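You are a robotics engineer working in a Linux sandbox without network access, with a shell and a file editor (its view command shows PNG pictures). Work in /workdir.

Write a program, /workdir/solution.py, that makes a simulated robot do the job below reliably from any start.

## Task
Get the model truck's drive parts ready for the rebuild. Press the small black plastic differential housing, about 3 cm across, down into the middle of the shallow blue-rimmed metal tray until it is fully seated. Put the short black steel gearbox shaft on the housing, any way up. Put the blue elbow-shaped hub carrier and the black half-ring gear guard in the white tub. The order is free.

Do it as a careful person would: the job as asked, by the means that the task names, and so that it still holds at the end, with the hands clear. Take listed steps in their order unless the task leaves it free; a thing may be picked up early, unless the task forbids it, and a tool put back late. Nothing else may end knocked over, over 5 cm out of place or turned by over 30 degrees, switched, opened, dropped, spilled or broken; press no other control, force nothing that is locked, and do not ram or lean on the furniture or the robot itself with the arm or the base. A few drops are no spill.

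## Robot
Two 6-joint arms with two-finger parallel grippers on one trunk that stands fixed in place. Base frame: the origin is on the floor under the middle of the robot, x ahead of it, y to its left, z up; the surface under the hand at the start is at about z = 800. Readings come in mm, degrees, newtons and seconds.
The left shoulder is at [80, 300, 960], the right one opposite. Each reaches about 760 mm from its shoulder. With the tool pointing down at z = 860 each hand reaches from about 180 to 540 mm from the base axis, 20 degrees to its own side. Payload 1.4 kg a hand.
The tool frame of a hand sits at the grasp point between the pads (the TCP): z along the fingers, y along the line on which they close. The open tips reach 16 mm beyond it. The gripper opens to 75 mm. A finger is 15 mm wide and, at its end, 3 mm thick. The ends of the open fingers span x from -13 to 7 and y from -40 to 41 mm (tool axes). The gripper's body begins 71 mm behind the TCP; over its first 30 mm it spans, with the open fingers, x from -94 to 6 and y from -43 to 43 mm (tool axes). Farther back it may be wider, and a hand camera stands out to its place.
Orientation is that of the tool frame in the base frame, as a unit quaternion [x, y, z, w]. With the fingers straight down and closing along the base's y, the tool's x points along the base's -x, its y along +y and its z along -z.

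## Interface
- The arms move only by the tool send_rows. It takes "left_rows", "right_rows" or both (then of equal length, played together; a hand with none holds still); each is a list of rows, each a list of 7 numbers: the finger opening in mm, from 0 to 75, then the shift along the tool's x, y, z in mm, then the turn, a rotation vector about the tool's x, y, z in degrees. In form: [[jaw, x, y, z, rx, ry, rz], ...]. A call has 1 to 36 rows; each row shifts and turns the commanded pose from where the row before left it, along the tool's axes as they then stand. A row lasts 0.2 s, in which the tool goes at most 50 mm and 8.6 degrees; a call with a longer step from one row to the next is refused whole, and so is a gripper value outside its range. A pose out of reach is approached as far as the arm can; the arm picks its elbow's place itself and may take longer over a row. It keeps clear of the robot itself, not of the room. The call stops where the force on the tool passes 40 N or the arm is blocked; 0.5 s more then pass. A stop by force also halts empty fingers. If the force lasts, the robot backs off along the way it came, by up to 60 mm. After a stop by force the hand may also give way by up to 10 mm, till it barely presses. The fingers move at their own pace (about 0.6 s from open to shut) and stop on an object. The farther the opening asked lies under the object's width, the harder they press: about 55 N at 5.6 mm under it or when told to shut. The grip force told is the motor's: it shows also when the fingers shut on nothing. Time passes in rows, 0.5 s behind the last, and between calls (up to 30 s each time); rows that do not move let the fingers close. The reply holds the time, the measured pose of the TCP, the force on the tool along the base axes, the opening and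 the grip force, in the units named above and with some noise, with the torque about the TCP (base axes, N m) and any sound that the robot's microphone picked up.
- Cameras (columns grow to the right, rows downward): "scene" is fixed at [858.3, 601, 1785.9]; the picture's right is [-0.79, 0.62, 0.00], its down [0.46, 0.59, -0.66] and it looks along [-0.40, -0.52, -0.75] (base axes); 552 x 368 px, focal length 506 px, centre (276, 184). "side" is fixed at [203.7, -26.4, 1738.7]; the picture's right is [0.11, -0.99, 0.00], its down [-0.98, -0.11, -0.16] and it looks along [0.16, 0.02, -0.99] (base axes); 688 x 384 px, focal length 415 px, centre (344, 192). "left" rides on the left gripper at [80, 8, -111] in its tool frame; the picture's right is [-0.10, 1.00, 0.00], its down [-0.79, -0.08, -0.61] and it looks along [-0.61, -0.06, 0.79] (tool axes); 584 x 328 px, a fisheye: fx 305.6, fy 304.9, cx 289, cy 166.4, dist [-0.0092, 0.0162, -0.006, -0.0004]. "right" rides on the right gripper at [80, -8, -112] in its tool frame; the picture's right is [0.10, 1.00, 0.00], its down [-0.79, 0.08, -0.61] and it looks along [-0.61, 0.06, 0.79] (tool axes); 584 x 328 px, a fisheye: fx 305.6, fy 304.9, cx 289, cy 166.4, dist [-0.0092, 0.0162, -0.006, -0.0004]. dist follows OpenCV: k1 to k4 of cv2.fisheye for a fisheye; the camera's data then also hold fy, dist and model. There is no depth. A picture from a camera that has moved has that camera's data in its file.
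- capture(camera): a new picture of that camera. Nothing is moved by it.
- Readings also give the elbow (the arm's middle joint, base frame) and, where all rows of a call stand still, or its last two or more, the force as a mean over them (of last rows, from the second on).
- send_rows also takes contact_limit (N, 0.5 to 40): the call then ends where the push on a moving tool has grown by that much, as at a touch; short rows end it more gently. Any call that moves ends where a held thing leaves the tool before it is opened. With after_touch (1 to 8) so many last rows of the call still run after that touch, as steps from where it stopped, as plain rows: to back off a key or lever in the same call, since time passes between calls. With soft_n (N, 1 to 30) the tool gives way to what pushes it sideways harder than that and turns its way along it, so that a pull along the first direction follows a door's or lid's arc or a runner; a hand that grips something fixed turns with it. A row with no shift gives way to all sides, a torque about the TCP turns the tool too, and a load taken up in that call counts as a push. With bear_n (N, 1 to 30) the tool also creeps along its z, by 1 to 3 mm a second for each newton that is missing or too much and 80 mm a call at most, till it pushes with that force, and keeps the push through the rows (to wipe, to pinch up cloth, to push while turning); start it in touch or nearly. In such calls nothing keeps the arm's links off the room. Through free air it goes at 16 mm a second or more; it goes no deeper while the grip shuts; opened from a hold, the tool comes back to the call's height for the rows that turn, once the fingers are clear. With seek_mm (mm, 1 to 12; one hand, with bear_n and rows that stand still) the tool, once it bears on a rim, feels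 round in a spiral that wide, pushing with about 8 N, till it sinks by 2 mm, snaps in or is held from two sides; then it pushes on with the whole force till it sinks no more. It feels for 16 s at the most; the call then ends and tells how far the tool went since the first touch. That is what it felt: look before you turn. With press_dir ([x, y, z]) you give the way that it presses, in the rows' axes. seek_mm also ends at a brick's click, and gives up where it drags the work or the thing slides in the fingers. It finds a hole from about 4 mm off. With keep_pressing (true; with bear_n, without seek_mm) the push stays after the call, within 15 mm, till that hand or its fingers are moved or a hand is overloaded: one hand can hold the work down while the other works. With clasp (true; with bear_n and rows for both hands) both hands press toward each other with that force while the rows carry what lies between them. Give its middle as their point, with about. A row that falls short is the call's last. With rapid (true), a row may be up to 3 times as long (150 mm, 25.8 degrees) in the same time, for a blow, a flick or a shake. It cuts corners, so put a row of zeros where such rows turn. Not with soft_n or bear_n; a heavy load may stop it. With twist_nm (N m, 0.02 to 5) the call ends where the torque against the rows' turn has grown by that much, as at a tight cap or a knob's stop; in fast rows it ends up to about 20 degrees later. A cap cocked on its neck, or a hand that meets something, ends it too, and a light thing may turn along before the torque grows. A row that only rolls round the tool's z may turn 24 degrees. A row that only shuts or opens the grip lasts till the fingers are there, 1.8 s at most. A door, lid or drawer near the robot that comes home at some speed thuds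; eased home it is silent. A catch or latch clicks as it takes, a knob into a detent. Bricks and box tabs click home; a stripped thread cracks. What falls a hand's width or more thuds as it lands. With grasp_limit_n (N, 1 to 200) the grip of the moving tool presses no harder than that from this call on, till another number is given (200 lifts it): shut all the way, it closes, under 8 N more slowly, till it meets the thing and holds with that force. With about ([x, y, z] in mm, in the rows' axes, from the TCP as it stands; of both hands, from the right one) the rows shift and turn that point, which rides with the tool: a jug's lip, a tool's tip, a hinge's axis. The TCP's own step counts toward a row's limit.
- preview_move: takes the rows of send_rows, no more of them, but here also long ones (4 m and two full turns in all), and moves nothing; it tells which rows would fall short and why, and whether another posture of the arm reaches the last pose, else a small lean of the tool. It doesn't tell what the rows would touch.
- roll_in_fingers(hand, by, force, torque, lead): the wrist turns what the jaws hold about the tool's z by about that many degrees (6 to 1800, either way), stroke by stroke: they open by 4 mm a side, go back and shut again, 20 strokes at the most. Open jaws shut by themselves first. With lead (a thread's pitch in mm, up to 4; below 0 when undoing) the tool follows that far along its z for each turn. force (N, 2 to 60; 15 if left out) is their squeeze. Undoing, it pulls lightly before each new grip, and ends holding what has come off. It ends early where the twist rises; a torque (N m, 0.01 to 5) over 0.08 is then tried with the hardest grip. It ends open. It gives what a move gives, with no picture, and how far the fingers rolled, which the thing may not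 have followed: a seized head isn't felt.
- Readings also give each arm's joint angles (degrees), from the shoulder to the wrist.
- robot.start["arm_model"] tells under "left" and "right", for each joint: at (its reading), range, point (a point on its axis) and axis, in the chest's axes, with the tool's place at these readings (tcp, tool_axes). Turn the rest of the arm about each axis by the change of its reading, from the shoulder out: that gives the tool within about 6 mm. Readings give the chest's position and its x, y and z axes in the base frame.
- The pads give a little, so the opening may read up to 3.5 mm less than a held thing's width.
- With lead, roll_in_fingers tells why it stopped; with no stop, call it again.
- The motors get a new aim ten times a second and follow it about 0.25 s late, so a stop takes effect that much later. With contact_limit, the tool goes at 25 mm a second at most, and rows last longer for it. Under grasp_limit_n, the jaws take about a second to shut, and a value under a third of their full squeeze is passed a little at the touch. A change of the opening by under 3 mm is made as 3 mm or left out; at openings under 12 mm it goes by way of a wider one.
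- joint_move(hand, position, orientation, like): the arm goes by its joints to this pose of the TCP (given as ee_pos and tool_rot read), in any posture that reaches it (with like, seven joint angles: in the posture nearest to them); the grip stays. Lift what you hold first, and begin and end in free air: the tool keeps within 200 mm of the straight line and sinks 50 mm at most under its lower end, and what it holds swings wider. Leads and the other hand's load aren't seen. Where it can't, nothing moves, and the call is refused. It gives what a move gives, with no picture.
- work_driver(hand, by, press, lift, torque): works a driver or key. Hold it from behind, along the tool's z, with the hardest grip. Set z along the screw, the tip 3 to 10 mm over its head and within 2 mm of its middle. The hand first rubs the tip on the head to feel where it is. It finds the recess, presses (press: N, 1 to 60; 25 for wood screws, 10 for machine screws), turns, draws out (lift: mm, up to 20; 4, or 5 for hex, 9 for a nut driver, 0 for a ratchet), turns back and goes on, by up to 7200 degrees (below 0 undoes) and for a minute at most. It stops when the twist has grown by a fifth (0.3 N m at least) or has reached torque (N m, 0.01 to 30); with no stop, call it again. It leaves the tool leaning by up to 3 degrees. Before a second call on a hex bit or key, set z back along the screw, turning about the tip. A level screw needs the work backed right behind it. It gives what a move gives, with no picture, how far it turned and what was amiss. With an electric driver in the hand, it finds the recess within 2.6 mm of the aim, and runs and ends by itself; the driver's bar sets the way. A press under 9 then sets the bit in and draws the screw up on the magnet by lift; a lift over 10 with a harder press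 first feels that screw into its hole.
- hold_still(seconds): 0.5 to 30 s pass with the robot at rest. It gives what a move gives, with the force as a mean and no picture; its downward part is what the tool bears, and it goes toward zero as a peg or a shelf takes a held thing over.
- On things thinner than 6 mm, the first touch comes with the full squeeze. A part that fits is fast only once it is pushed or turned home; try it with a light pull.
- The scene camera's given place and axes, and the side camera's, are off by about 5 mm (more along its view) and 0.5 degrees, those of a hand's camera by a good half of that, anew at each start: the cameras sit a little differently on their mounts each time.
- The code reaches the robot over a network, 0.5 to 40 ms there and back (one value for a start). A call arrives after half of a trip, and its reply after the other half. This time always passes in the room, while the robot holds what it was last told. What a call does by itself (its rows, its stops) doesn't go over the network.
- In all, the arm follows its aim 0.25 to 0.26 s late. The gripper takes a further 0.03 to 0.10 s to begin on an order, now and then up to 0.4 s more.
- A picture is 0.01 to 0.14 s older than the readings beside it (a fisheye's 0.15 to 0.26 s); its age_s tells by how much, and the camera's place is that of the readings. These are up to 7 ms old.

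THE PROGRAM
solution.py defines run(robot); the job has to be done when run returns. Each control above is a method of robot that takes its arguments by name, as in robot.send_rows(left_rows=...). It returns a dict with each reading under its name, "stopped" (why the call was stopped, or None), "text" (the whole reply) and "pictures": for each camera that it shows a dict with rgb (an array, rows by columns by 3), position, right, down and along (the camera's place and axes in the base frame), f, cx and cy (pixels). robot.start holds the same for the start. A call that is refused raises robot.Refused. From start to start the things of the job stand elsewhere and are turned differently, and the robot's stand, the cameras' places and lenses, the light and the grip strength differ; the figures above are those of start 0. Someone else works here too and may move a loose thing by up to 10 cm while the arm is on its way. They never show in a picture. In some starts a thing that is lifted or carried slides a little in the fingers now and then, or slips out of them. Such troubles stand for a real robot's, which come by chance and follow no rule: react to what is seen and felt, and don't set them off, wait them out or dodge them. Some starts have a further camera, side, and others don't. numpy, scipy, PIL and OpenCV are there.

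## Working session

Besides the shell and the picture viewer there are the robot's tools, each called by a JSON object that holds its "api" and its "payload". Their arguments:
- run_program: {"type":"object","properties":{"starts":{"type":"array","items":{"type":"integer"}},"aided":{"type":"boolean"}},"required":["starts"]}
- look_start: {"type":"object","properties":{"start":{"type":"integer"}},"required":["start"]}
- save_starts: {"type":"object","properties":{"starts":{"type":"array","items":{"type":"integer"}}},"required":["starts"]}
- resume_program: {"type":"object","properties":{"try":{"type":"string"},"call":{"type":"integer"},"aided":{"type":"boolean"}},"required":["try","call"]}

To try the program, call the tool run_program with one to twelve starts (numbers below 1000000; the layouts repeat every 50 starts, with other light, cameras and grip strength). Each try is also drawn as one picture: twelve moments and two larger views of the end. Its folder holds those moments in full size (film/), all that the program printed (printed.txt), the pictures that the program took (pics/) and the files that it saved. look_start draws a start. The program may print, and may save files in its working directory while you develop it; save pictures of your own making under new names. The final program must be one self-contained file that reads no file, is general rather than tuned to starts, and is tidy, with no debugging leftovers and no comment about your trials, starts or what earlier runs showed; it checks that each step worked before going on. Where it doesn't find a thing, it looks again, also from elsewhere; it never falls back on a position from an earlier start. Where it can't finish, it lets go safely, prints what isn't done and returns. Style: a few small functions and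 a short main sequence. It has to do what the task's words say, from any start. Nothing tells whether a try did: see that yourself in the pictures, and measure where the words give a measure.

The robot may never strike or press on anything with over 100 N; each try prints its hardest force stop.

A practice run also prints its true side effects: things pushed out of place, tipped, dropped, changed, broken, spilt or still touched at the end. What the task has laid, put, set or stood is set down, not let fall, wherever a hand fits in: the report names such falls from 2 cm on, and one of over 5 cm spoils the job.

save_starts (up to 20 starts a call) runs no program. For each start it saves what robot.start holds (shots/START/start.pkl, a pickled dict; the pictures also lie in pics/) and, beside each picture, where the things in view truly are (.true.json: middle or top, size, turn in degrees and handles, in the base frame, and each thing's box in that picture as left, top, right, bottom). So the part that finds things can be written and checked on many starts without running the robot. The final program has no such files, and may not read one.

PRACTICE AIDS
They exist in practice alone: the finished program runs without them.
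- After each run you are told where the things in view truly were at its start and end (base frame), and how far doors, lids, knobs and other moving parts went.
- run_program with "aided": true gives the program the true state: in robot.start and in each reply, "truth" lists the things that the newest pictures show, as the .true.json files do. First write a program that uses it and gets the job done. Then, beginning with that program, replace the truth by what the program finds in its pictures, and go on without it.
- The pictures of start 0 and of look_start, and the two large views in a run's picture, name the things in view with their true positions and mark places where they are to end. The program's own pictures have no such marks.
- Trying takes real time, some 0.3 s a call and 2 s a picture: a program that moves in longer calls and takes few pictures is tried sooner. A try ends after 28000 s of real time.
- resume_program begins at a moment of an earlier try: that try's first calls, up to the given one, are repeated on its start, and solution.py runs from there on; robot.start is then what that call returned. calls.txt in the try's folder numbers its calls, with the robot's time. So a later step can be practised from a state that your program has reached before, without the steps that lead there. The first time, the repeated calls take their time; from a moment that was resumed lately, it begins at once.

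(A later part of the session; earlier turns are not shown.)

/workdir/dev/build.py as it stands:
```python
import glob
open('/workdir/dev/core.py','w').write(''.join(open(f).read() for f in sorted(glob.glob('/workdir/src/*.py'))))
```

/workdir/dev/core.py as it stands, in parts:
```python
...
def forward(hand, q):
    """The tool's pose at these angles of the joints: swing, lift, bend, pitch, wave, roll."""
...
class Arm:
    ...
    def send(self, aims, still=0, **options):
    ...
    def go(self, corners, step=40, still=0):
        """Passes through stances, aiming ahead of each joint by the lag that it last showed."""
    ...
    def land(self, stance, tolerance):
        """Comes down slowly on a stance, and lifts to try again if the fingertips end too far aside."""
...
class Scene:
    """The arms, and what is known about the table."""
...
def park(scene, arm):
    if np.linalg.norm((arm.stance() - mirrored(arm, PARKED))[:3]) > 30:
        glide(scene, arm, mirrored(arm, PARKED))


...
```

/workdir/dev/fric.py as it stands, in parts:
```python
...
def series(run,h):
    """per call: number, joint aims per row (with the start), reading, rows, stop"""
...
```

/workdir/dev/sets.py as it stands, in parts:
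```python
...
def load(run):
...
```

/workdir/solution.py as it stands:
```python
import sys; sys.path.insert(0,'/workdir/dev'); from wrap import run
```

```bash
cd /workdir/dev && cat fric.py; for f in aims fric2 fric3 fric5; do echo "## $f"; cat $f.py | cut -c1-220; done; python fric4.py
```

```text
import sys; sys.path.insert(0,'/workdir/dev')
from rep import *
def series(run,h):
    """per call: number, joint aims per row (with the start), reading, rows, stop"""
    L=pickle.load(open(f'/workdir/runs/{run}/log.pkl','rb')); r=R(); r.start=L[0][2]; a=Arm(r,h); p,Rm=forward(h,a.aim); q0=a.motors; out=[]; i=0
    for n,k,rep in L[1:]:
        if n=='note': continue
        i+=1
        if n!='send_rows': continue
        a.read(rep); A=[inverse(h,p,Rm)]
        for row in k.get(h+'_rows',[]):
            p=p+Rm@row[1:4]; Rm=Rm@Rotation.from_rotvec(row[4:],degrees=True).as_matrix(); A.append(inverse(h,p,Rm))
        if rep['stopped'] or 'out of reach' in rep['text']: break
        out.append(dict(i=i,t=rep['t'],A=np.array(A),q=a.motors,ja=np.array(rep[h+'_joint angles']),F=rep[h+'_force'],M=rep[h+'_ft_torque'],o=rep[h+'_opening'],z=forward(h,a.motors)[0][2]))
    return q0,out
if __name__=='__main__':
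    np.set_printoptions(precision=2)
    q0,S=series(sys.argv[1],sys.argv[2]); last=q0
    for s in S:
        if int(sys.argv[3])<=s['i']<=int(sys.argv[4]): print(s['i'],len(s['A'])-1,'q',s['q'].round(1),'dq',s['q']-last,'lag',s['A'][-1]-s['q'])
        last=s['q']
## aims
from rep import *
def aims(run,hand):
    L=[l for l in pickle.load(open(f'runs/{run}/log.pkl','rb')) if l[0]!='note']; r=R(); r.start=L[0][2]; A=Arm(r,hand); p,Rm=forward(hand,A.q); out=[]
    for j,(n,k,r) in enumerate(L):
        if n=='send_rows' and hand+'_rows' in k:
            for row in k[hand+'_rows']: p=p+Rm@row[1:4]; Rm=Rm@Rotation.from_rotvec(row[4:],degrees=True).as_matrix()
            A.read(r); out.append((j,len(k[hand+'_rows']),inverse(hand,p,Rm),A.q,r))
            if r['stopped'] or 'out of reach' in r['text']: break
    return out
if __name__=='__main__':
    np.set_printoptions(precision=2,floatmode='fixed',sign=' ')
    O=aims(sys.argv[1],sys.argv[2])
    for (j0,_,a0,q0,r0),(j,n,a,q,r) in zip(O,O[1:]):
        if int(sys.argv[3])<=j<=int(sys.argv[4]): print(j,n,'da',a-a0,'dq',q-q0,'lag',a-q,'dt %.1f'%(r['t']-r0['t']))
## fric2
from fric import *
import glob,os
np.set_printoptions(precision=2)
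D={}
for run in sorted(os.path.basename(p) for g in ('022_*','027_*','030_*') for p in glob.glob('/workdir/runs/'+g)):
    for h in SIDE:
        q0,S=series(run,h); D[run,h]=q0,[s for s in S if len(s['A'])>1]
pickle.dump(D,open('/workdir/v/fric.pkl','wb'))
for k,(q0,S) in D.items():
    X=[];Y=[];last=q0
    for s in S:
        A=s['A']; d=A[-1]-A[max(0,len(A)-6)]; ok=(np.abs(d)>3)&(np.sign(d)==np.sign(A[-1]-A[max(0,len(A)-4)]))&(s['q'][2]>45)&(s['z']>860)
        X.append(np.where(ok,np.sign(d),0)); Y.append(A[-1]-s['q'])
    X,Y=np.array(X),np.array(Y); o=''
    for j in range(6):
        u,d=Y[X[:,j]>0,j],Y[X[:,j]<0,j]
        o+=' | %5.2f %4.2f s%.2f'%((u.mean()+d.mean())/2,(u.mean()-d.mean())/2,np.r_[u-u.mean(),d-d.mean()].std()) if len(u) and len(d) else ' |                 '
    print(k[0][1:3],k[0][9:].ljust(2),k[1][0],o)
## fric3
from fric import *
np.set_printoptions(precision=2)
D=pickle.load(open('/workdir/v/fric.pkl','rb'))
def prep(h,q0,S):
    P=[forward(h,s['A']) for s in S]; return P
def simulate(h,q0,S,P,v,smooth):
    p0,R0=forward(h,q0); dR=Rotation.from_rotvec(v[3:6],degrees=True).as_matrix(); f=v[6:12]; out=[]; q=q0
    n=np.cumsum([0]+[len(p) for p,R in P]); AA=inverse(h,(np.vstack([p for p,R in P])-p0)@dR.T+p0+v[:3],dR@np.vstack([R for p,R in P]))
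    AA=AA+levers(h,AA,HAND_WEIGHT_AT)*np.r_[0,v[12:15],0,0]/1000
    for k,s in enumerate(S):
        for a in AA[n[k]+1:n[k+1]]: q=np.clip(q,a-f,a+f)
        out.append(q); q=s['q']
    return np.array(out)
def tip(h,q): p,R=forward(h,q); return p+R@TIP
for (run,h),(q0,S) in list(D.items())[8:]:
    P=prep(h,q0,S); Q=np.array([s['q'] for s in S]); ok=np.array([s['z']>822 and s['q'][2]>18 for s in S])
    def res(v): return np.r_[((simulate(h,q0,S,P,v,0)-Q)[ok]/[.1,.15,.25,.2,.15,.15]).ravel()]
    v0=np.r_[np.zeros(6),FRICTION,0,0,0]; r=least_squares(res,v0,loss='soft_l1',diff_step=None,x_scale=np.r_[1,1,1,.1,.1,.1,[.05]*6,.3,.3,.3],max_nfev=12); v=r.x
    e=(simulate(h,q0,S,P,v,0)-Q)[ok]; c=np.linalg.norm(tip(h,Q[ok]+e)-tip(h,Q[ok]),axis=1)
    p0,R0=forward(h,q0); dR=Rotation.from_rotvec(v[3:6],degrees=True)
    print(run[1:3],run[9:].ljust(2),h[0],'T0',(p0+v[:3]).round(1),(dR*Rotation.from_matrix(R0@turn(Y,180))).as_rotvec(degrees=True),'f',v[6:12],'g',v[12:],'sd',1.48*np.median(np.abs(e),0),'tip',np.percentile(c,[50,90]).r
## fric5
from fric import *
np.set_printoptions(precision=2)
D=pickle.load(open('/workdir/v/fric.pkl','rb'))
def tip(h,q): p,R=forward(h,q); return p+R@TIP
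E=[]
for (run,h),(q0,S) in D.items():
    for a,k in zip(S,S[1:]):
        if np.ptp(k['A'],axis=0).max()<1e-3 and k['i']-a['i']<3:
            d=tip(h,k['q'])-tip(h,a['q']); E.append((np.linalg.norm(d),run,h,k['i'],k['z'],k['q'][2],(a['A'][-1]-a['q'])[1:4],(k['q']-a['q'])[1:4],d,len(a['A']),np.abs(a['A'][-1]-a['A'][-2]).max(),a['o'],k['o']))
E.sort(key=lambda e:-e[0]); print(len(E),np.percentile([e[0] for e in E],[25,50,75,90]))
for e in E[:22]: print(e[1][1:],e[2][0],e[3],'z%.0f b%.0f'%e[4:6],'lag',e[6],'dq',e[7],'d',e[8].round(1),'n%d v%.1f'%e[9:11],e[11:])
0  | n297 xy [1.5 3.1 6. ] z [ 2.3  6.5 14. ] | n234 xy [ 1.4  3.9 11.5] z [ 1.9  7.7 20.5] | n437 xy [1.3 2.8 7.8] z [ 1.1  4.4 14.2]
0.3  | n297 xy [1.3 3.3 5.7] z [ 2.   5.8 11.5] | n234 xy [1.1 2.8 6.3] z [ 1.5  5.3 14.1] | n437 xy [1.1 2.3 7.1] z [0.8 4.1 7.9]
0.6  | n297 xy [1.4 3.4 6.3] z [ 1.9  5.8 13. ] | n234 xy [1.1 2.8 9.7] z [ 1.3  4.7 12.6] | n437 xy [1.  2.2 4.9] z [0.8 3.2 6.5]
1  | n297 xy [1.5 3.7 6.9] z [ 2.   6.7 13.8] | n234 xy [ 1.1  2.6 13. ] z [ 1.3  4.5 21.3] | n437 xy [1.  2.5 4.2] z [0.8 2.9 6. ]
f 0.8  | n297 xy [1.4 3.2 6.1] z [ 2.2  5.9 12.7] | n234 xy [1.1 2.9 9.2] z [ 1.7  5.8 12.4] | n437 xy [1.  2.4 5.5] z [1.1 4.  7.1]
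f 1.15  | n297 xy [1.4 3.3 6.2] z [ 1.9  6.  13.7] | n234 xy [1.2 3.  7.1] z [ 1.3  4.7 10.8] | n437 xy [1.1 2.6 4.7] z [0.9 3.5 6.3]
s 1  | n297 xy [1.3 3.3 5.9] z [ 1.9  5.9 13.1] | n234 xy [1.  2.7 8.2] z [ 1.5  4.6 11.5] | n437 xy [1.  2.3 4.6] z [0.8 3.2 6.2]
s 1.5  | n297 xy [1.2 3.1 6.5] z [ 1.9  5.8 13.2] | n234 xy [0.9 2.6 8.3] z [ 1.4  4.8 12. ] | n437 xy [0.9 2.2 4.1] z [0.8 3.2 6. ]
s 2  | n297 xy [1.2 3.  6.5] z [ 1.8  6.1 13.4] | n234 xy [0.9 2.6 8.9] z [ 1.6  5.6 12.1] | n437 xy [0.9 2.3 4.2] z [0.9 3.4 6.8]
s 3  | n297 xy [1.3 3.  6.7] z [ 1.9  7.3 14.2] | n234 xy [1.  2.6 9.3] z [ 1.6  7.  14. ] | n437 xy [1.  2.3 4.4] z [1.  3.9 7.6]
```

```bash
cd /workdir/dev && python fric5.py
```

```text
148 [0.62 1.15 2.01 2.88]
30_start9 l 154 z843 b32 lag [-1.13 -1.69  0.77] dq [-0.13 -1.41  0.81] d [ 2.6 -0.8  6.2] n8 v0.1 (31.1, 13.3)
22_start0 r 74 z843 b26 lag [ 0.21 -1.15  0.78] dq [ 0.25 -0.7   0.7 ] d [0.7 0.3 5.8] n2 v0.2 (17.7, 5.9)
27_start1 r 79 z827 b93 lag [-2.36  0.2   0.06] dq [-0.74 -0.21  0.33] d [ 0.8 -3.6 -4.4] n8 v0.1 (19.7, 3.0)
30_start10 l 217 z917 b20 lag [ 0.52  1.94 -0.87] dq [ 0.28  1.7  -0.91] d [-1.9 -0.3 -5. ] n16 v0.0 (16.4, 74.9)
27_start0 r 94 z826 b89 lag [-2.42  0.63 -1.54] dq [-0.7   0.23 -1.12] d [ 0.9  1.8 -4.8] n7 v0.1 (19.8, 5.9)
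27_start0 l 59 z825 b60 lag [-0.92  0.42 -0.51] dq [-0.13  0.75 -0.73] d [-1.3  0.9 -4.3] n18 v0.1 (19.5, 5.9)
30_start9 r 58 z829 b45 lag [-1.11 -0.3   0.17] dq [-0.54 -0.05 -0.23] d [-0.4  0.5 -4.5] n13 v0.1 (20.3, 4.5)
22_start0 r 127 z844 b34 lag [-1.03 -0.33  0.15] dq [-0.11  0.69 -0.45] d [-1.3 -0.6 -4.3] n2 v0.1 (25.4, 31.3)
30_start3 r 127 z924 b33 lag [ 0.97 -0.23  0.46] dq [ 0.22 -0.51  0.91] d [-1.9 -0.2  3.8] n9 v0.0 (31.7, 74.9)
22_start1 l 199 z814 b59 lag [-0.56  0.39  1.2 ] dq [-0.06 -0.13  1.  ] d [-4.1  0.3 -0.3] n2 v0.2 (30.4, 14.0)
30_start3 l 131 z924 b27 lag [-1.48 -1.96  1.43] dq [-0.15  0.36 -0.14] d [-0.2  1.  -3.4] n24 v0.0 (38.6, 74.6)
22_start4 l 218 z826 b37 lag [-1.42  1.53  0.51] dq [-0.32 -0.04  0.1 ] d [-0.9  0.5 -3.3] n6 v1.1 (13.7, 21.8)
30_start3 r 186 z819 b69 lag [-1.08 -0.35 -0.04] dq [-0.02 -0.03 -0.61] d [2.6 1.5 0.1] n18 v0.1 (8.9, 16.8)
30_start9 l 135 z835 b35 lag [-2.35 -1.69  1.92] dq [ 0.01  0.39 -0.03] d [-1.6  0.5 -2.4] n6 v1.2 (13.3, 22.0)
22_start4 r 148 z827 b90 lag [-3.43  0.49 -4.01] dq [-0.17 -0.15 -0.35] d [-0.3  2.9  0.1] n2 v0.3 (46.6, 30.4)
30_start7 l 66 z823 b100 lag [-0.94  0.91 -1.39] dq [ 0.15  1.12 -1.53] d [-0.9  0.3 -2.7] n18 v0.1 (4.4, 12.4)
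30_start10 l 161 z819 b47 lag [-2.05  0.84 -1.67] dq [-0.49 -0.33 -0.01] d [ 0.7  0.2 -2.6] n9 v0.7 (13.8, 22.9)
30_start6 r 125 z910 b53 lag [1.03 0.47 0.02] dq [ 0.56  1.01 -0.33] d [-2.2 -1.4 -0.4] n10 v0.0 (32.0, 75.0)
30_start4 l 171 z925 b39 lag [1.25 0.1  0.26] dq [ 0.35  0.13 -0.12] d [0.4 0.2 2.6] n11 v0.0 (16.5, 74.5)
30_start6 r 107 z813 b83 lag [-0.81  0.09 -0.52] dq [-0.15  0.4  -0.59] d [-1.2  0.9 -2.2] n16 v0.1 (39.2, 25.2)
30_start10 r 86 z836 b32 lag [-0.41  0.4  -0.49] dq [-0.07  0.5  -0.88] d [ 0.   1.5 -2.2] n8 v0.2 (20.0, 3.9)
22_start0 l 242 z820 b85 lag [-0.5   0.29  0.07] dq [0.05 0.15 0.37] d [-1.4  2.1 -0.6] n2 v0.3 (25.1, 8.7)
```

```bash
cd /workdir && cat > dev/exp_land.py <<'E'
import sys; sys.path.insert(0,'/workdir/dev')
import wrap as W, pickle, time
from core import *
def main(robot):
    sc=Scene(robot); a=sc.arms[0]; park(sc,sc.arms[1]); np.set_printoptions(precision=2); out=[]
    s=np.array([580,60,885,-25,30.]); a.go([s],still=2); print(a.q)
    def move(tag,dq,n,still=0):
        q0=a.motors; aims=[a.aim+dq*(i+1)/n for i in range(n)]; a.send(aims,still); out.append((tag,a.aim,a.motors,robot.last['t']))
    for j in (1,2,3):
        e=np.eye(6)[j]
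        for sg in (-1,1):
            for i in range(18): move(('stair',j,sg),sg*.12*e,1)
    for j in (1,2,3):
        e=np.eye(6)[j]
        for n in (40,20,10,5,2):
            for sg in (-1,-1,1,1):
                move(('speed',j,n,sg),sg*2*e,n); move(('rest',j,n,sg),0*e,1,1)
    pickle.dump(out,open('/workdir/v/land.pkl','wb'))
def run(robot): W.run(robot,main)
E
echo "import sys; sys.path.insert(0,'/workdir/dev'); from exp_land import run" > solution.py
```

```text
(no output)
```

{"api": "run_program", "payload": {"starts": [9], "aided": true}}

```text
start 9: the program ran to its end; ended at 371 s after 242 calls; force stops 0; side effects: none; picture: runs/032_start9/film.png
truly, at the start (base frame, mm): differential housing middle [409.0, 58.0, 806.0], turned 49.0 degrees; blue parts tray top [624.0, 33.0, 802.0], turned 58.0 degrees; gearbox shaft middle [421.0, -85.0, 805.0], turned -177.0 degrees; blue hub carrier middle [286.0, -82.0, 808.0], turned -21.0 degrees; screw tub middle [521.0, -105.0, 834.0], turned -91.0 degrees; gear guard middle [517.0, 50.0, 810.0], turned -84.0 degrees; 8 mm socket screw middle [565.0, 324.0, 804.0], turned -90.0 degrees; swollen battery pack middle [575.0, -300.0, 815.0], turned -85.0 degrees; front right wheel hub middle [567.0, 409.0, 854.0], turned to 0.0 degrees (shut 0.0, open 360.0); wire offcut middle [580.0, 265.0, 804.0], turned -90.0 degrees; outer pack socket middle [626.0, 308.0, 806.0], turned -16.0 degrees; wire offcut middle [620.0, 246.0, 804.0], turned -90.0 degrees; black battery lead middle [643.0, 386.0, 852.0]; red battery lead middle [649.0, 384.0, 853.0]; slanted shim middle [675.0, 360.0, 804.0], turned -108.0 degrees; wide wedge shim middle [681.0, 343.0, 804.0], turned -90.0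 degrees
truly, at the end (base frame, mm): differential housing middle [409.0, 58.0, 806.0], turned 49.0 degrees; blue parts tray top [624.0, 33.0, 802.0], turned 58.0 degrees; gearbox shaft middle [421.0, -85.0, 805.0], turned -177.0 degrees; blue hub carrier middle [286.0, -82.0, 808.0], turned -21.0 degrees; screw tub middle [521.0, -105.0, 834.0], turned -91.0 degrees; gear guard middle [517.0, 50.0, 810.0], turned -84.0 degrees; blue parts tray middle [620.0, 33.0, 806.0], turned 78.0 degrees; nut driver middle [700.0, 30.0, 815.0], turned 86.0 degrees; wire offcut middle [620.0, 246.0, 804.0], turned -90.0 degrees; battery pack middle [765.0, 80.0, 812.0], turned -89.0 degrees; wire offcut middle [580.0, 265.0, 804.0], turned -90.0 degrees; outer pack socket middle [626.0, 308.0, 806.0], turned -16.0 degrees; battery pack middle [820.0, 80.0, 812.0], turned -92.0 degrees; heat-shrink sleeve middle [754.0, 246.0, 805.0], turned -86.0 degrees; hex key middle [685.0, -160.0, 802.0], turned -80.0 degrees; battery pack middle [800.0, -80.0, 812.0], turned -86.0 degrees
truly, parts that move: front right wheel hub turns from 0 (shut) to 360 (open) degrees: 0 at the start, 0 to 0 on the way, 0 at the end
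```

```bash
cd /workdir && cat runs/032_start9/trace.txt; python -c "
import pickle,numpy as np,itertools
np.set_printoptions(precision=2,suppress=True,linewidth=200,floatmode='fixed',sign=' ')
O=pickle.load(open('v/land.pkl','rb'))
for k,g in itertools.groupby([o for o in O if o[0][0]=='stair'],lambda o:o[0]):
    g=list(g); j=k[1]; print(k,np.array([o[1][j]-o[2][j] for o in g]))
for k,g in itertools.groupby([o for o in O if o[0][0]!='stair'],lambda o:o[0][1:3]):
    g=list(g); j=k[0]; L=np.array([o[1]-o[2] for o in g]); print(k,L[::2,j],'rest',(L[1::2,j]-L[::2,j]),'others',np.ptp(L,axis=0)[1:4])
"
```

```text
[-24.62  36.92  34.23  61.55  -0.2    0.11]
calls 242 pics 0 t 371.1 real 345
('stair', 1, -1) [-0.95 -1.05 -1.11 -1.13 -0.97 -1.22 -1.04 -0.15 -0.13 -0.18 -0.40 -0.55 -0.62 -0.76 -0.52 -0.59 -0.71 -0.92]
('stair', 1, 1) [-0.78 -0.82 -0.50 -0.24 -0.01 -0.01  0.00  0.24  0.41  0.26  0.25  0.46  0.44  0.63  0.75  0.72  0.68  0.99]
('stair', 2, -1) [ 0.76  0.62  0.53  0.30  0.41  0.17  0.65  0.42 -0.08 -0.17 -0.83 -1.17 -1.30 -0.16 -0.06 -0.08 -0.61 -0.81]
('stair', 2, 1) [-0.69 -1.08 -1.42 -1.20 -0.70 -0.14 -0.15  0.01 -1.21  0.01  0.16 -0.61 -1.00 -0.91 -1.32 -1.24 -0.19 -0.45]
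('stair', 3, -1) [ 0.13 -0.11 -0.05 -0.25 -0.13 -0.10 -0.11 -0.10 -0.21 -0.19 -0.25 -0.40  0.58  0.30  0.18  0.14 -0.19 -0.42]
('stair', 3, 1) [-0.05  0.54  0.52  0.62  0.74  0.78 -0.60 -0.09 -0.16 -0.05  0.07 -0.25  0.21  0.33  0.05  0.19  0.33  0.24]
(1, 40) [-0.70 -1.41  0.56  0.63] rest [-0.04  0.05  0.00 -0.02] others [ 2.04  1.67  1.28]
(1, 20) [-0.92 -1.26  0.83  0.73] rest [-0.03  0.03  0.00  0.17] others [ 2.16  2.10  1.21]
(1, 10) [-0.78 -1.38  0.55  1.09] rest [-0.04  0.00 -0.02  0.12] others [ 2.59  1.57  1.04]
(1, 5) [-0.82 -0.71  0.95  1.41] rest [-0.17  0.00 -0.00  0.04] others [ 2.44  1.07  0.96]
(1, 2) [-0.23 -1.02  1.13  1.41] rest [-0.03 -0.21 -0.18 -0.28] others [ 2.64  1.88  1.16]
(2, 40) [-0.51 -1.68 -1.27 -1.60] rest [ 0.10  0.31 -0.01  0.35] others [ 0.90  1.26  1.13]
(2, 20) [-0.93 -0.36 -1.38 -0.19] rest [ 0.24  0.06  0.29  0.00] others [ 0.44  1.19  1.04]
(2, 10) [-0.03 -0.85  0.06 -1.03] rest [-0.57  0.00 -0.04  0.03] others [ 0.61  1.08  0.69]
(2, 5) [ 0.01  0.19  0.93 -0.68] rest [-0.28 -0.07  0.59 -0.02] others [ 0.52  2.23  1.48]
(2, 2) [ 0.09 -0.08  0.05 -0.45] rest [-0.26 -0.12  0.25  0.14] others [ 0.88  0.76  0.75]
(3, 40) [ 0.21  0.28  0.89  0.43] rest [-0.02 -0.02 -0.10 -0.05] others [ 0.51  1.20  0.70]
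(3, 20) [ 0.16  0.23 -0.04  0.39] rest [ 0.39 -0.02  0.00  0.26] others [ 0.37  1.08  0.68]
(3, 10) [ 0.45  0.28  0.29 -0.05] rest [-0.04  0.03  0.05 -0.02] others [ 0.35  1.06  0.53]
(3, 5) [-0.57  0.21  0.62  0.72] rest [ 0.02 -0.06  0.00 -0.16] others [ 0.22  0.86  1.30]
(3, 2) [-0.90 -0.49 -0.03 -0.02] rest [ 0.20  0.02 -0.04 -0.05] others [ 0.23  0.83  0.89]
```

```bash
cd /workdir/dev && python -c "
from fric import *
np.set_printoptions(precision=2,suppress=True,linewidth=200,floatmode='fixed',sign=' ')
q0,S=series('032_start9','left')
for s in S[38:74]:
    p,R=forward('left',s['q']); P,RR=forward('left',s['A'][-1]); w=p-R@WRIST_TO_TCP-(P-RR@WRIST_TO_TCP)
    print(s['i'],'%.1f'%s['t'],s['ja'],s['q']-s['A'][-1],p-P,np.array(s['F']).round(1))
L=pickle.load(open('/workdir/runs/032_start9/log.pkl','rb')); print(L[45][1],{k:v for k,v in L[45][2].items() if k not in('truth','pictures')})
"
```

```text
39 34.0 [25.10 54.90  0.00 46.00 49.10 89.80 -0.50] [ 0.04 -0.90 -0.76  0.46  0.09  0.09] [ 0.36  0.70 -4.89] [ 6.60 -3.20  0.40]
40 34.8 [25.10 54.80  0.00 46.20 49.10 89.80 -0.50] [ 0.03 -0.87 -0.62  0.61  0.18  0.10] [-0.55  1.29 -5.59] [-0.40  1.20 -1.80]
41 35.5 [25.00 54.80  0.00 46.20 49.20 89.80 -0.50] [ 0.08 -0.84 -0.53  0.66  0.19  0.03] [-0.86  1.88 -5.90] [-2.60  1.20 -1.50]
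42 36.3 [25.10 54.80  0.00 46.20 48.90 89.70 -0.50] [ 0.03 -0.85 -0.30  0.29  0.02  0.05] [-0.67  0.77 -6.81] [13.70 -6.70  0.90]
43 37.0 [25.10 54.70  0.00 46.20 49.00 89.70 -0.50] [ 0.02 -0.89 -0.41  0.58 -0.00  0.04] [-1.47  0.96 -7.01] [-8.50  5.50 -3.30]
44 37.8 [25.10 54.70  0.00 46.10 49.00 89.70 -0.50] [ 0.05 -0.70 -0.17  0.41  0.02  0.10] [-1.28  1.35 -6.32] [-2.80  1.60 -1.50]
45 38.5 [25.10 54.70  0.00 45.60 48.90 89.80 -0.50] [-0.01 -0.76 -0.65  0.37  0.20 -0.01] [ 0.32  0.34 -4.03] [10.80 -5.20  1.20]
46 39.3 [25.00 54.70  0.00 45.60 48.90 89.70 -0.50] [ 0.10 -0.75 -0.42  0.24  0.03  0.06] [ 0.32  1.13 -5.14] [ 8.20 -4.10  1.60]
47 40.0 [25.10 54.70  0.00 45.90 48.90 89.70 -0.50] [ 0.05 -0.66  0.08  0.18  0.01  0.01] [-1.28  1.22 -7.05] [-2.50  1.20 -1.10]
48 40.8 [25.10 54.60  0.00 46.00 48.90 89.80 -0.50] [-0.02 -0.64  0.17  0.28  0.16 -0.05] [-2.08  1.20 -7.56] [-1.90  0.80 -1.40]
49 41.5 [25.10 54.30  0.00 46.60 48.10 89.70 -0.50] [-0.00 -0.36  0.83 -0.47  0.13 -0.02] [-1.28  0.99 -7.68] [ 9.40 -3.20  0.50]
50 42.3 [25.10 54.30  0.00 46.70 48.00 89.80 -0.50] [-0.02 -0.26  1.17 -0.60  0.14 -0.04] [-1.98  1.08 -8.59] [ 1.60  0.20 -2.20]
51 43.0 [25.00 54.20  0.00 46.60 48.10 89.70 -0.50] [ 0.08 -0.18  1.30 -0.65  0.10  0.08] [-1.67  2.06 -8.41] [-8.10  4.50 -3.70]
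52 43.8 [25.10 54.10  0.00 45.50 48.60 89.70 -0.50] [ 0.03 -0.11  0.16 -0.06  0.15  0.10] [-0.06  0.95 -1.92] [-4.60  2.50 -1.50]
53 44.5 [25.00 54.00  0.00 45.20 48.80 89.70 -0.50] [ 0.07 -0.03  0.06  0.13  0.18  0.03] [-0.16  1.43 -0.84] [-11.70   5.00  -2.80]
54 45.2 [25.10 54.00  0.00 45.00 48.90 89.80 -0.50] [ 0.05  0.07  0.08  0.09  0.13 -0.01] [-0.15  1.01  0.04] [-4.10  2.10 -1.00]
55 46.0 [25.00 54.10  0.00 45.80 48.30 89.60 -0.50] [ 0.11 -0.27  0.61 -0.20  0.02 -0.01] [-1.04  1.70 -5.98] [11.60 -5.40  1.50]
56 46.7 [25.10 54.20  0.00 45.80 48.30 89.70 -0.50] [ 0.06 -0.31  0.81 -0.20 -0.02  0.06] [-1.93  1.58 -7.49] [ 7.00 -3.10  1.20]
57 47.5 [25.10 54.20  0.00 45.80 48.30 89.70 -0.50] [ 0.06 -0.31  0.69 -0.20 -0.02  0.06] [-1.54  1.40 -6.78] [ 6.60 -3.00  0.60]
58 48.2 [25.10 54.20  0.00 46.10 48.10 89.70 -0.50] [ 0.05 -0.21  1.08 -0.51 -0.03  0.04] [-1.75  1.31 -7.66] [ 9.80 -4.50  1.60]
59 49.0 [25.10 54.00  0.00 46.70 47.90 89.70 -0.50] [ 0.02 -0.05  1.42 -0.65  0.07  0.02] [-2.26  1.53 -7.94] [ 8.70 -4.70  1.90]
60 49.7 [25.00 53.80  0.00 46.20 48.40 89.70 -0.50] [ 0.12  0.34  1.20 -0.43 -0.05  0.11] [-1.66  2.05 -3.22] [-4.20  2.40 -2.10]
61 50.5 [25.10 53.90  0.00 46.00 48.20 89.70 -0.50] [ 0.01  0.16  0.70 -0.48  0.05  0.05] [-0.37  0.46 -1.91] [ 4.70 -2.20  2.20]
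62 51.2 [25.10 53.90  0.00 46.00 48.20 89.70 -0.50] [ 0.01 -0.07  0.14 -0.12  0.03  0.02] [ 0.02  0.28 -1.29] [ 4.30 -2.50  0.80]
63 52.0 [25.10 53.90  0.00 46.10 48.20 89.70 -0.50] [ 0.02 -0.01  0.15 -0.19  0.03  0.03] [ 0.32  0.19 -0.68] [ 2.80 -1.20  0.80]
64 52.7 [25.10 53.90  0.00 46.10 48.20 89.70 -0.50] [ 0.01 -0.03 -0.01 -0.18  0.04  0.02] [ 0.72 -0.10  0.04] [ 2.30 -1.60  0.80]
65 53.5 [25.10 54.00  0.00 46.80 48.00 89.70 -0.50] [ 0.04  0.16  1.21 -0.84  0.04  0.03] [-0.68  0.92 -4.35] [ 6.40 -2.60  0.60]
66 54.2 [25.00 53.80  0.00 46.20 48.80 89.70 -0.50] [ 0.08  0.11 -0.01  0.32 -0.00  0.05] [-0.68  1.23  0.66] [-7.00  3.60 -1.40]
67 55.0 [25.00 53.90  0.00 46.00 48.80 89.60 -0.50] [ 0.08  0.09 -0.16  0.22  0.02  0.06] [ 0.22  0.94  1.47] [ 3.70 -1.60  0.80]
68 55.7 [25.10 54.00  0.00 47.20 48.20 89.70 -0.50] [-0.00 -0.15  0.61 -0.20  0.01  0.07] [-1.48  0.75 -4.72] [ 7.10 -1.80  1.30]
69 56.4 [25.00 54.00  0.00 47.40 48.00 89.60 -0.50] [ 0.07 -0.06  1.00 -0.57  0.12  0.02] [-0.97  1.56 -5.61] [ 6.00 -3.20  0.70]
70 57.2 [25.00 54.00  0.00 47.40 48.00 89.60 -0.50] [ 0.08 -0.04  0.91 -0.59  0.11  0.03] [-0.57  1.47 -4.91] [ 5.30 -2.70  1.50]
71 57.9 [25.00 54.10  0.00 47.90 47.70 89.60 -0.50] [ 0.11 -0.08  1.32 -0.96 -0.06  0.02] [-0.76  1.38 -7.10] [ 2.10 -0.60 -0.70]
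72 58.7 [25.00 54.10  0.00 47.90 47.60 89.60 -0.50] [ 0.11 -0.05  1.24 -0.97 -0.06  0.01] [-0.45  1.19 -6.29] [ 5.10 -1.80 -0.20]
73 59.7 [25.10 54.10  0.00 46.90 48.50 89.60 -0.50] [ 0.00 -0.06  0.19 -0.16 -0.01  0.04] [-0.14  0.10 -1.49] [ 9.60 -4.70  1.10]
74 60.6 [25.00 54.10  0.00 47.30 48.40 89.60 -0.50] [ 0.13 -0.09  0.45 -0.36 -0.10  0.03] [ 0.07  1.10 -2.99] [10.70 -5.40  1.20]
{'left_rows': [[75.0, -0.7480353735950982, 0.003988348013019756, -0.3767309154447382, -0.0010192160978738627, -0.11999330633313679, 0.0007534147531497692]]} {'stopped': None, 'text': "t: 38.5\nleft_ee_pos: [578.3, 56.8, 899.0]\nleft_tool_rot: [0.214, 0.94, -0.058, 0.259]\nleft_force: [10.8, -5.2, 1.2]\nleft_ft_torque: [0.02, 0.07, -0.05]\nleft_opening: 74.9\nleft_gripper_force: 0.1\nleft_joint angles: [25.1, 54.7, 0.0, 45.6, 48.9, 89.8, -0.5]\nleft_elbow: [273.1, 199.9, 1113.1]\nright_ee_pos: [290.0, -391.1, 950.1]\nright_tool_rot: [0.175, 0.984, 0.001, -0.003]\nright_force: [1.4, 0.6, 0.5]\nright_ft_torque: [-0.03, -0.03, -0.08]\nright_opening: 74.9\nright_gripper_force: 0.0\nright_joint angles: [-21.5, 4.9, 0.0, 106.4, 69.0, 89.9, -1.3]\nright_elbow: [99.8, -316.2, 1222.9]\nleft joints allow a turn about the tool's z of: [120.0, -120.0]\nchest position: [-0.0, -0.3, 960.1]\nchest axes: [[1.0, 0.0, 0.0], [0.0, 1.0, 0.0], [0.0, 0.0, 1.0]]", 't': 38.5, 'left_ee_pos': [578.3, 56.8, 899.0], 'left_tool_rot': [0.214, 0.94, -0.058, 0.259], 'left_force': [10.8, -5.2, 1.2], 'left_ft_torque': [0.02, 0.07, -0.05], 'left_opening': 74.9, 'left_gripper_force': 0.1, 'left_joint angles': [25.1, 54.7, 0.0, 45.6, 48.9, 89.8, -0.5], 'left_elbow': [273.1, 199.9, 1113.1], 'right_ee_pos': [290.0, -391.1, 950.1], 'right_tool_rot': [0.175, 0.984, 0.001, -0.003], 'right_force': [1.4, 0.6, 0.5], 'right_ft_torque':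 [-0.03, -0.03, -0.08], 'right_opening': 74.9, 'right_gripper_force': 0.0, 'right_joint angles': [-21.5, 4.9, 0.0, 106.4, 69.0, 89.9, -1.3], 'right_elbow': [99.8, -316.2, 1222.9], "left joints allow a turn about the tool's z of": [120.0, -120.0], 'chest position': [-0.0, -0.3, 960.1], 'chest axes': [[1.0, 0.0, 0.0], [0.0, 1.0, 0.0], [0.0, 0.0, 1.0]]}
```

```bash
cd /workdir && cat > dev/exp_land.py <<'E'
import sys; sys.path.insert(0,'/workdir/dev')
import wrap as W, pickle, time
from core import *
def main(robot):
    sc=Scene(robot); a=sc.arms[0]; park(sc,sc.arms[1]); np.set_printoptions(precision=1); out=[]
    s=np.array([595,55,885,-25,30.]); a.go([s],still=2); print(a.q)
    def rep(tag,f,n=10):
        R=[robot.send_rows(left_rows=f(i)) for i in range(n)]
        print(tag,'dt %.2f'%((R[-1]['t']-R[0]['t'])/(n-1))); print('  bend',np.array([r['left_joint angles'][3] for r in R]),'z',np.array([r['left_ee_pos'][2]-890 for r in R]),'Fx',np.array([r['left_force'][0] for r in R]).round())
    z=[0]*6
    rep('zero',lambda i:[[75,*z]])
    for e in (1e-6,.001,.01,.1,.3,1): rep(f'alt {e}',lambda i:[[75,0,e*(-1)**i,0,0,0,0]])
    rep('zero',lambda i:[[75,*z]])
    rep('move+zero',lambda i:[[75,0,(-1)**i,0,0,0,0],[75,*z]])
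    rep('move+4zero',lambda i:[[75,0,(-1)**i,0,0,0,0]]+[[75,*z]]*4)
    rep('jaw',lambda i:[[(50,75)[i%2],*z]])
    rep('jaw+2zero',lambda i:[[(50,75)[i%2],*z]]*3)
    rep('roll',lambda i:[[75,0,0,0,0,0,(-1)**i]])
    rep('10 rows',lambda i:[[75,0,.1*(-1)**i,0,0,0,0]]*10)
def run(robot): W.run(robot,main)
E
```

```text
(no output)
```

{"api": "run_program", "payload": {"starts": [9], "aided": true}}

```text
start 9: the program ran to its end; ended at 146 s after 142 calls; force stops 0; side effects: none; picture: runs/033_start9/film.png
truly, at the start (base frame, mm): differential housing middle [409.0, 58.0, 806.0], turned 49.0 degrees; blue parts tray top [624.0, 33.0, 802.0], turned 58.0 degrees; gearbox shaft middle [421.0, -85.0, 805.0], turned -177.0 degrees; blue hub carrier middle [286.0, -82.0, 808.0], turned -21.0 degrees; screw tub middle [521.0, -105.0, 834.0], turned -91.0 degrees; gear guard middle [517.0, 50.0, 810.0], turned -84.0 degrees; 8 mm socket screw middle [565.0, 324.0, 804.0], turned -90.0 degrees; swollen battery pack middle [575.0, -300.0, 815.0], turned -85.0 degrees; front right wheel hub middle [567.0, 409.0, 854.0], turned to 0.0 degrees (shut 0.0, open 360.0); wire offcut middle [580.0, 265.0, 804.0], turned -90.0 degrees; outer pack socket middle [626.0, 308.0, 806.0], turned -16.0 degrees; wire offcut middle [620.0, 246.0, 804.0], turned -90.0 degrees; black battery lead middle [643.0, 386.0, 852.0]; red battery lead middle [649.0, 384.0, 853.0]; slanted shim middle [675.0, 360.0, 804.0], turned -108.0 degrees; wide wedge shim middle [681.0, 343.0, 804.0], turned -90.0 degrees
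truly, at the end (base frame, mm): differential housing middle [409.0, 58.0, 806.0], turned 49.0 degrees; blue parts tray top [624.0, 33.0, 802.0], turned 58.0 degrees; gearbox shaft middle [421.0, -85.0, 805.0], turned -177.0 degrees; blue hub carrier middle [286.0, -82.0, 808.0], turned -21.0 degrees; screw tub middle [521.0, -105.0, 834.0], turned -91.0 degrees; gear guard middle [517.0, 50.0, 810.0], turned -84.0 degrees; blue parts tray middle [620.0, 33.0, 806.0], turned 78.0 degrees; nut driver middle [700.0, 30.0, 815.0], turned 86.0 degrees; battery pack middle [765.0, 80.0, 812.0], turned -89.0 degrees; wire offcut middle [620.0, 246.0, 804.0], turned -90.0 degrees; wire offcut middle [580.0, 265.0, 804.0], turned -90.0 degrees; battery pack middle [820.0, 80.0, 812.0], turned -92.0 degrees; outer pack socket middle [626.0, 308.0, 806.0], turned -16.0 degrees; heat-shrink sleeve middle [754.0, 246.0, 805.0], turned -86.0 degrees; hex key middle [685.0, -160.0, 802.0], turned -80.0 degrees; battery pack middle [800.0, -80.0, 812.0], turned -86.0 degrees
truly, parts that move: front right wheel hub turns from 0 (shut) to 360 (open) degrees: 0 at the start, 0 to 0 on the way, 0 at the end
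```

```bash
cd /workdir && cat runs/033_start9/trace.txt
```

```text
[-24.6  30.9  22.4  67.2   0.1   0.4]
zero dt 0.74
  bend [35.4 35.4 35.4 35.4 35.3 35.3 35.3 35.3 35.3 35.3] z [17.7 17.7 17.8 17.8 17.8 17.8 17.8 17.8 17.8 17.7] Fx [-13. -13. -13. -12. -12. -12. -12. -12. -12. -11.]
alt 1e-06 dt 0.74
  bend [35.3 35.3 35.2 35.2 35.2 35.2 35.2 35.2 35.2 35.2] z [17.7 17.7 17.7 17.7 17.7 17.1 17.1 17.1 17.1 17.1] Fx [-12. -11. -10. -11. -11. -10. -11. -11. -10. -10.]
alt 0.001 dt 0.74
  bend [35.1 35.1 35.1 35.1 35.1 35.1 35.1 35.1 35.1 35.1] z [17.1 17.1 17.  17.  17.  17.  17.  17.  17.  16.9] Fx [-10. -10. -10. -10. -10.  -9.  -9.  -9.  -9.  -9.]
alt 0.01 dt 0.74
  bend [35. 35. 35. 35. 35. 35. 35. 35. 35. 35.] z [16.9 16.9 16.9 16.9 16.9 16.8 17.1 17.1 17.1 17.1] Fx [-9. -8. -9. -8. -9. -9. -8. -9. -8. -8.]
alt 0.1 dt 0.76
  bend [33.8 33.8 33.6 33.6 33.4 33.3 33.2 33.2 33.2 33.2] z [11.5 12.1 12.3 12.3 12.4 12.6 12.5 12.5 12.5 12.4] Fx [-12. -10. -10.  -8.  -5.  -3.   0.  -1.  -0.  -1.]
alt 0.3 dt 0.74
  bend [33.1 33.1 33.3 34.3 34.1 34.1 34.1 34.  33.9 33.5] z [13.7 13.8  8.1  0.   5.1  5.2  5.3  6.6  6.8  9.9] Fx [-9. -8.  6.  8. -4. -4. -3. -6. -5. -6.]
alt 1 dt 0.76
  bend [33.1 32.7 32.3 32.3 33.6 33.7 33.8 34.2 34.2 33.9] z [10.2 14.7 14.2 14.2  2.8  2.5  1.3  1.   1.1  3.7] Fx [ 4. -7.  2.  2.  6.  3.  8. -3. -9. -4.]
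zero dt 0.74
  bend [33.9 33.9 33.9 33.9 33.9 33.9 33.9 33.9 33.9 33.8] z [3.8 3.9 3.9 4.  4.  4.1 4.2 4.2 4.1 4.1] Fx [-4. -3. -3. -3. -3. -3. -4. -3. -3. -2.]
move+zero dt 0.94
  bend [33.9 33.6 34.2 34.  34.1 33.8 33.9 33.9 34.  33.7] z [4.1 4.5 0.6 0.9 3.5 3.7 3.9 3.6 4.8 7. ] Fx [ -6.   2.   1.   6.  -6.  -5.   1.   0. -12.  -4.]
move+4zero dt 1.54
  bend [33.5 34.1 33.7 34.  33.5 32.6 32.6 32.2 32.4 32.6] z [ 8.   2.3  3.9  3.9  9.  15.1 15.1 15.1 12.6  9.8] Fx [-3. -1.  5. -3. -5. -7. -7.  1.  3.  4.]
jaw dt 0.94
  bend [32.7 33.2 32.5 32.2 32.8 32.8 32.  31.7 31.7 31.6] z [ 9.1  9.9 14.2 14.4 10.7  7.  14.8 14.9 14.9 15.5] Fx [  5.  -9.  -7.  -1.  -4.   5. -10.  -8.  -8.  -8.]
jaw+2zero dt 1.34
  bend [31.2 31.3 31.1 31.6 33.1 32.6 33.5 32.9 31.7 31.2] z [15.5 15.2 15.4  7.5 -0.5  6.5  2.6 11.4 14.1  9.6] Fx [ -2.  -4.  -4.   4.   9.  -3.   3.  -7. -10.   5.]
roll dt 0.74
  bend [32.9 31.3 32.4 32.8 32.6 32.5 32.7 33.1 32.3 32.6] z [-2.6 15.8  2.6  0.7  6.6  4.   7.   3.8 10.1 10.2] Fx [ 11. -11.  12.   8.  -5.   7. -11.  -8. -10. -10.]
10 rows dt 2.56
  bend [32.8 32.1 32.8 32.9 32.5 32.8 33.7 31.8 32.3 33. ] z [ 7.2 12.7  5.8  1.1  6.1  5.8  0.3 13.7 10.5  7.4] Fx [-6. -6. -4.  7.  7. -3. -9. -4. -6. -7.]
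calls 142 pics 0 t 146.2 real 141
```

```bash
cd /workdir
for s in 3 4 6 7 8 10; do echo "== $s"; grep -E 'PLAN|gripped|placed|released|pressed' runs/030_start$s/trace.txt | awk '/PLAN housing/{f=1} f' | sed -E 's/^c[0-9]+ p[0-9]+ +//; s/ +/ /g' | cut -c1-110; done
```

```text
== 3
PLAN housing 2.1 left [ 0. 1.5 5. 180. 14.3] 20 tray [ 0. 0. 2. 100.]
gripped 14.2 [-0.4 1. ] [ 0.4 -1.5 0. -0.9] tilt 0
placed 13.9 [ 1.3 -0.3 0.2 0.4] tilt 3
pressed 13 [-3.3, 1.0, 13.2]
released housing rel [ -0.5 -1.3 2. 101. ] tilt 0.0
PLAN shaft 13.8 right [ -8. 0. 5. 180. 8.8] 0 None [380. -20. 800. 300.]
gripped 8.4 [-0.7 -0.8] [-0.6 -1.1 0. 0.2] tilt 0
placed 8.9 [-2.8 -0.1 -0.6 0.1] tilt 1
released shaft rel [169.8 198.3 -2. 132. ] tilt 0.0
PLAN shaft 10.4 left [-8. 0. 5. 0. 8.8] 20 housing [ 4. -0.5 12.5 180. ]
gripped 8.4 [0.6 0.9] [0.6 1.5 0. 0.3] tilt 1
placed 8.4 [ 0.1 0.6 1.9 -0.2] tilt 1
released shaft rel [ 5.1 -0.8 10. -180. ] tilt 5.0
== 4
PLAN housing 3.4 left [ 0. 1.5 5. 0. 14.3] 34 tray [ 0. 0. 2. 100.]
gripped 14.5 [1.2 2.2] [ 1.5 0.2 -1. 0.6] tilt 4
placed 13.7 [ 0.6 -0.9 -2.1 1.6] tilt 13
pressed 7 [-0.8, 0.4, 8.1]
released housing rel [ -0.3 0.9 2. 103. ] tilt 0.0
PLAN shaft 12.8 left [ -8. 0. 5. 180. 8.8] 40 housing [ 4. -0.5 12.5 180. ]
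gripped 8.5 [2.6 0.9] [ 1.2 -1.8 0. 0.6] tilt 0
placed 8.5 [-1. -2.7 0.7 0.3] tilt 1
released shaft rel [ -3. -1.1 9. 179. ] tilt 4.0
== 6
PLAN housing 3.5 left [ 0. 1.5 5. 180. 14.3] 34 tray [ 0. 0. 2. 290.]
gripped 14.4 [0.1 0.1] [1.9 1.5 0. 2.6] tilt 0
placed 14.4 [-0.1 1.2 1.9 1.6] tilt 1
pressed 9 [-2.2, -0.4, 11.0]
released housing rel [ -1.8 0.8 2. -67. ] tilt 0.0
PLAN shaft 16.3 right [-8. 0. 5. 0. 8.8] 0 None [380. -20. 800. 300.]
gripped 8.4 [-1. 0.2] [ 0. -0.9 0. -0. ] tilt 0
placed 8.4 [ 0.1 2.1 -0.1 -0. ] tilt 1
released shaft rel [ 93.9 205.6 -2. 164. ] tilt 0.0
PLAN shaft 12.5 left [-8. 0. 5. 0. 8.8] 34 housing [ 4. -0.5 12.5 180. ]
gripped 8.4 [-0.1 1.6] [0.4 2.3 0. 0.2] tilt 1
placed 8.4 [1.2 0.6 3.5 0. ] tilt 1
released shaft rel [ 6.4 -0.2 10. -175. ] tilt 6.0
== 7
PLAN housing 2.4 right [ 0. 1.5 5. 0. 14.3] 27 tray [ 0. 0. 2. 100.]
gripped 15.0 [1.6 1. ] [ 1.3 -2. 0. 2. ] tilt 2
PLAN housing 3.7 left [ 0. 1.5 5. 0. 14.3] 27 tray [ 0. 0. 2. 80.]
gripped 15.0 [-0.2 1.2] [-1.3 -0.9 0. 2.2] tilt 1
placed 13.3 [-0.7 0.9 -4.7 1.7] tilt 13
pressed 13 [-1.7, 2.2, 14.7]
released housing rel [ 2.2 -0.1 2. 85. ] tilt 0.0
PLAN shaft 11.0 right [ -8. 0. 5. 180. 8.8] 27 housing [ 4. -0.5 12.5 180. ]
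gripped 8.5 [-0.1 0.4] [ 1. 0.3 0. -0.4] tilt 0
placed 8.8 [ 0.3 -0.5 1.3 0. ] tilt 1
released shaft rel [ 3.6 -0.2 11. -178. ] tilt 4.0
== 8
PLAN housing 3.4 left [ 0. 1.5 5. 0. 14.3] 34 tray [ 0. 0. 2. 270.]
gripped 16.0 [2.7 2.6] [-3. 1.4 0. -8.8] tilt 0
placed 15.7 [-3.7 3.6 4.1 -5.8] tilt 4
pressed 7 [-4.7, 3.2, 7.9]
released housing rel [ 1.4 1.8 2. -94. ] tilt 0.0
PLAN shaft 16.7 right [-8. 0. 5. 0. 8.8] 20 None [360. 0. 800. 75.]
gripped 8.6 [ 0.4 -0.5] [2.8 0.4 0. 0.8] tilt 0
placed 8.5 [ 1.2 -1. -1.6 0.8] tilt 1
released shaft rel [-189.5 -117.3 -2. 106. ] tilt 0.0
PLAN shaft 12.9 left [ -8. 0. 5. 180. 8.8] 34 housing [ 4. -0.5 12.5 180. ]
gripped 8.6 [1. 3.2] [-5.2 2.1 0. 0.2] tilt 1
placed 9.0 [-4.2 1.8 4.8 0.4] tilt 2
released shaft rel [ -3. -1.4 9. -176. ] tilt 3.0
== 10
PLAN housing 1.5 left [ 0. 1.5 5. 0. 14.3] 20 tray [ 0. 0. 2. 90.]
gripped 15.1 [ 1.7 -0.2] [0.6 1.9 0. 0.1] tilt 0
placed 13.8 [ 1.4 -0. -3.3 2.7] tilt 13
pressed 13 [0.7, -0.8, 18.3]
released housing rel [ 1. -0.1 2. 95. ] tilt 0.0
PLAN shaft 13.1 right [-8. 0. 5. 0. 8.8] 0 None [380. -20. 800. 120.]
gripped 8.6 [ 0. -0.2] [ 0.7 0.5 0. -0.7] tilt 0
placed 8.6 [ 0.2 -1.6 0.7 -0.1] tilt 1
released shaft rel [-153.7 -46.4 -2. 107. ] tilt 0.0
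PLAN shaft 9.8 left [ -8. 0. 5. 180. 8.8] 20 housing [ 4. -0.5 12.5 180. ]
gripped 8.6 [0.5 0.8] [-0.9 1.4 0. 0.3] tilt 0
placed 8.6 [ 0.6 -1.1 1.4 -0.1] tilt 1
released shaft rel [ 2.4 0.8 13. -177. ] tilt 0.0
```

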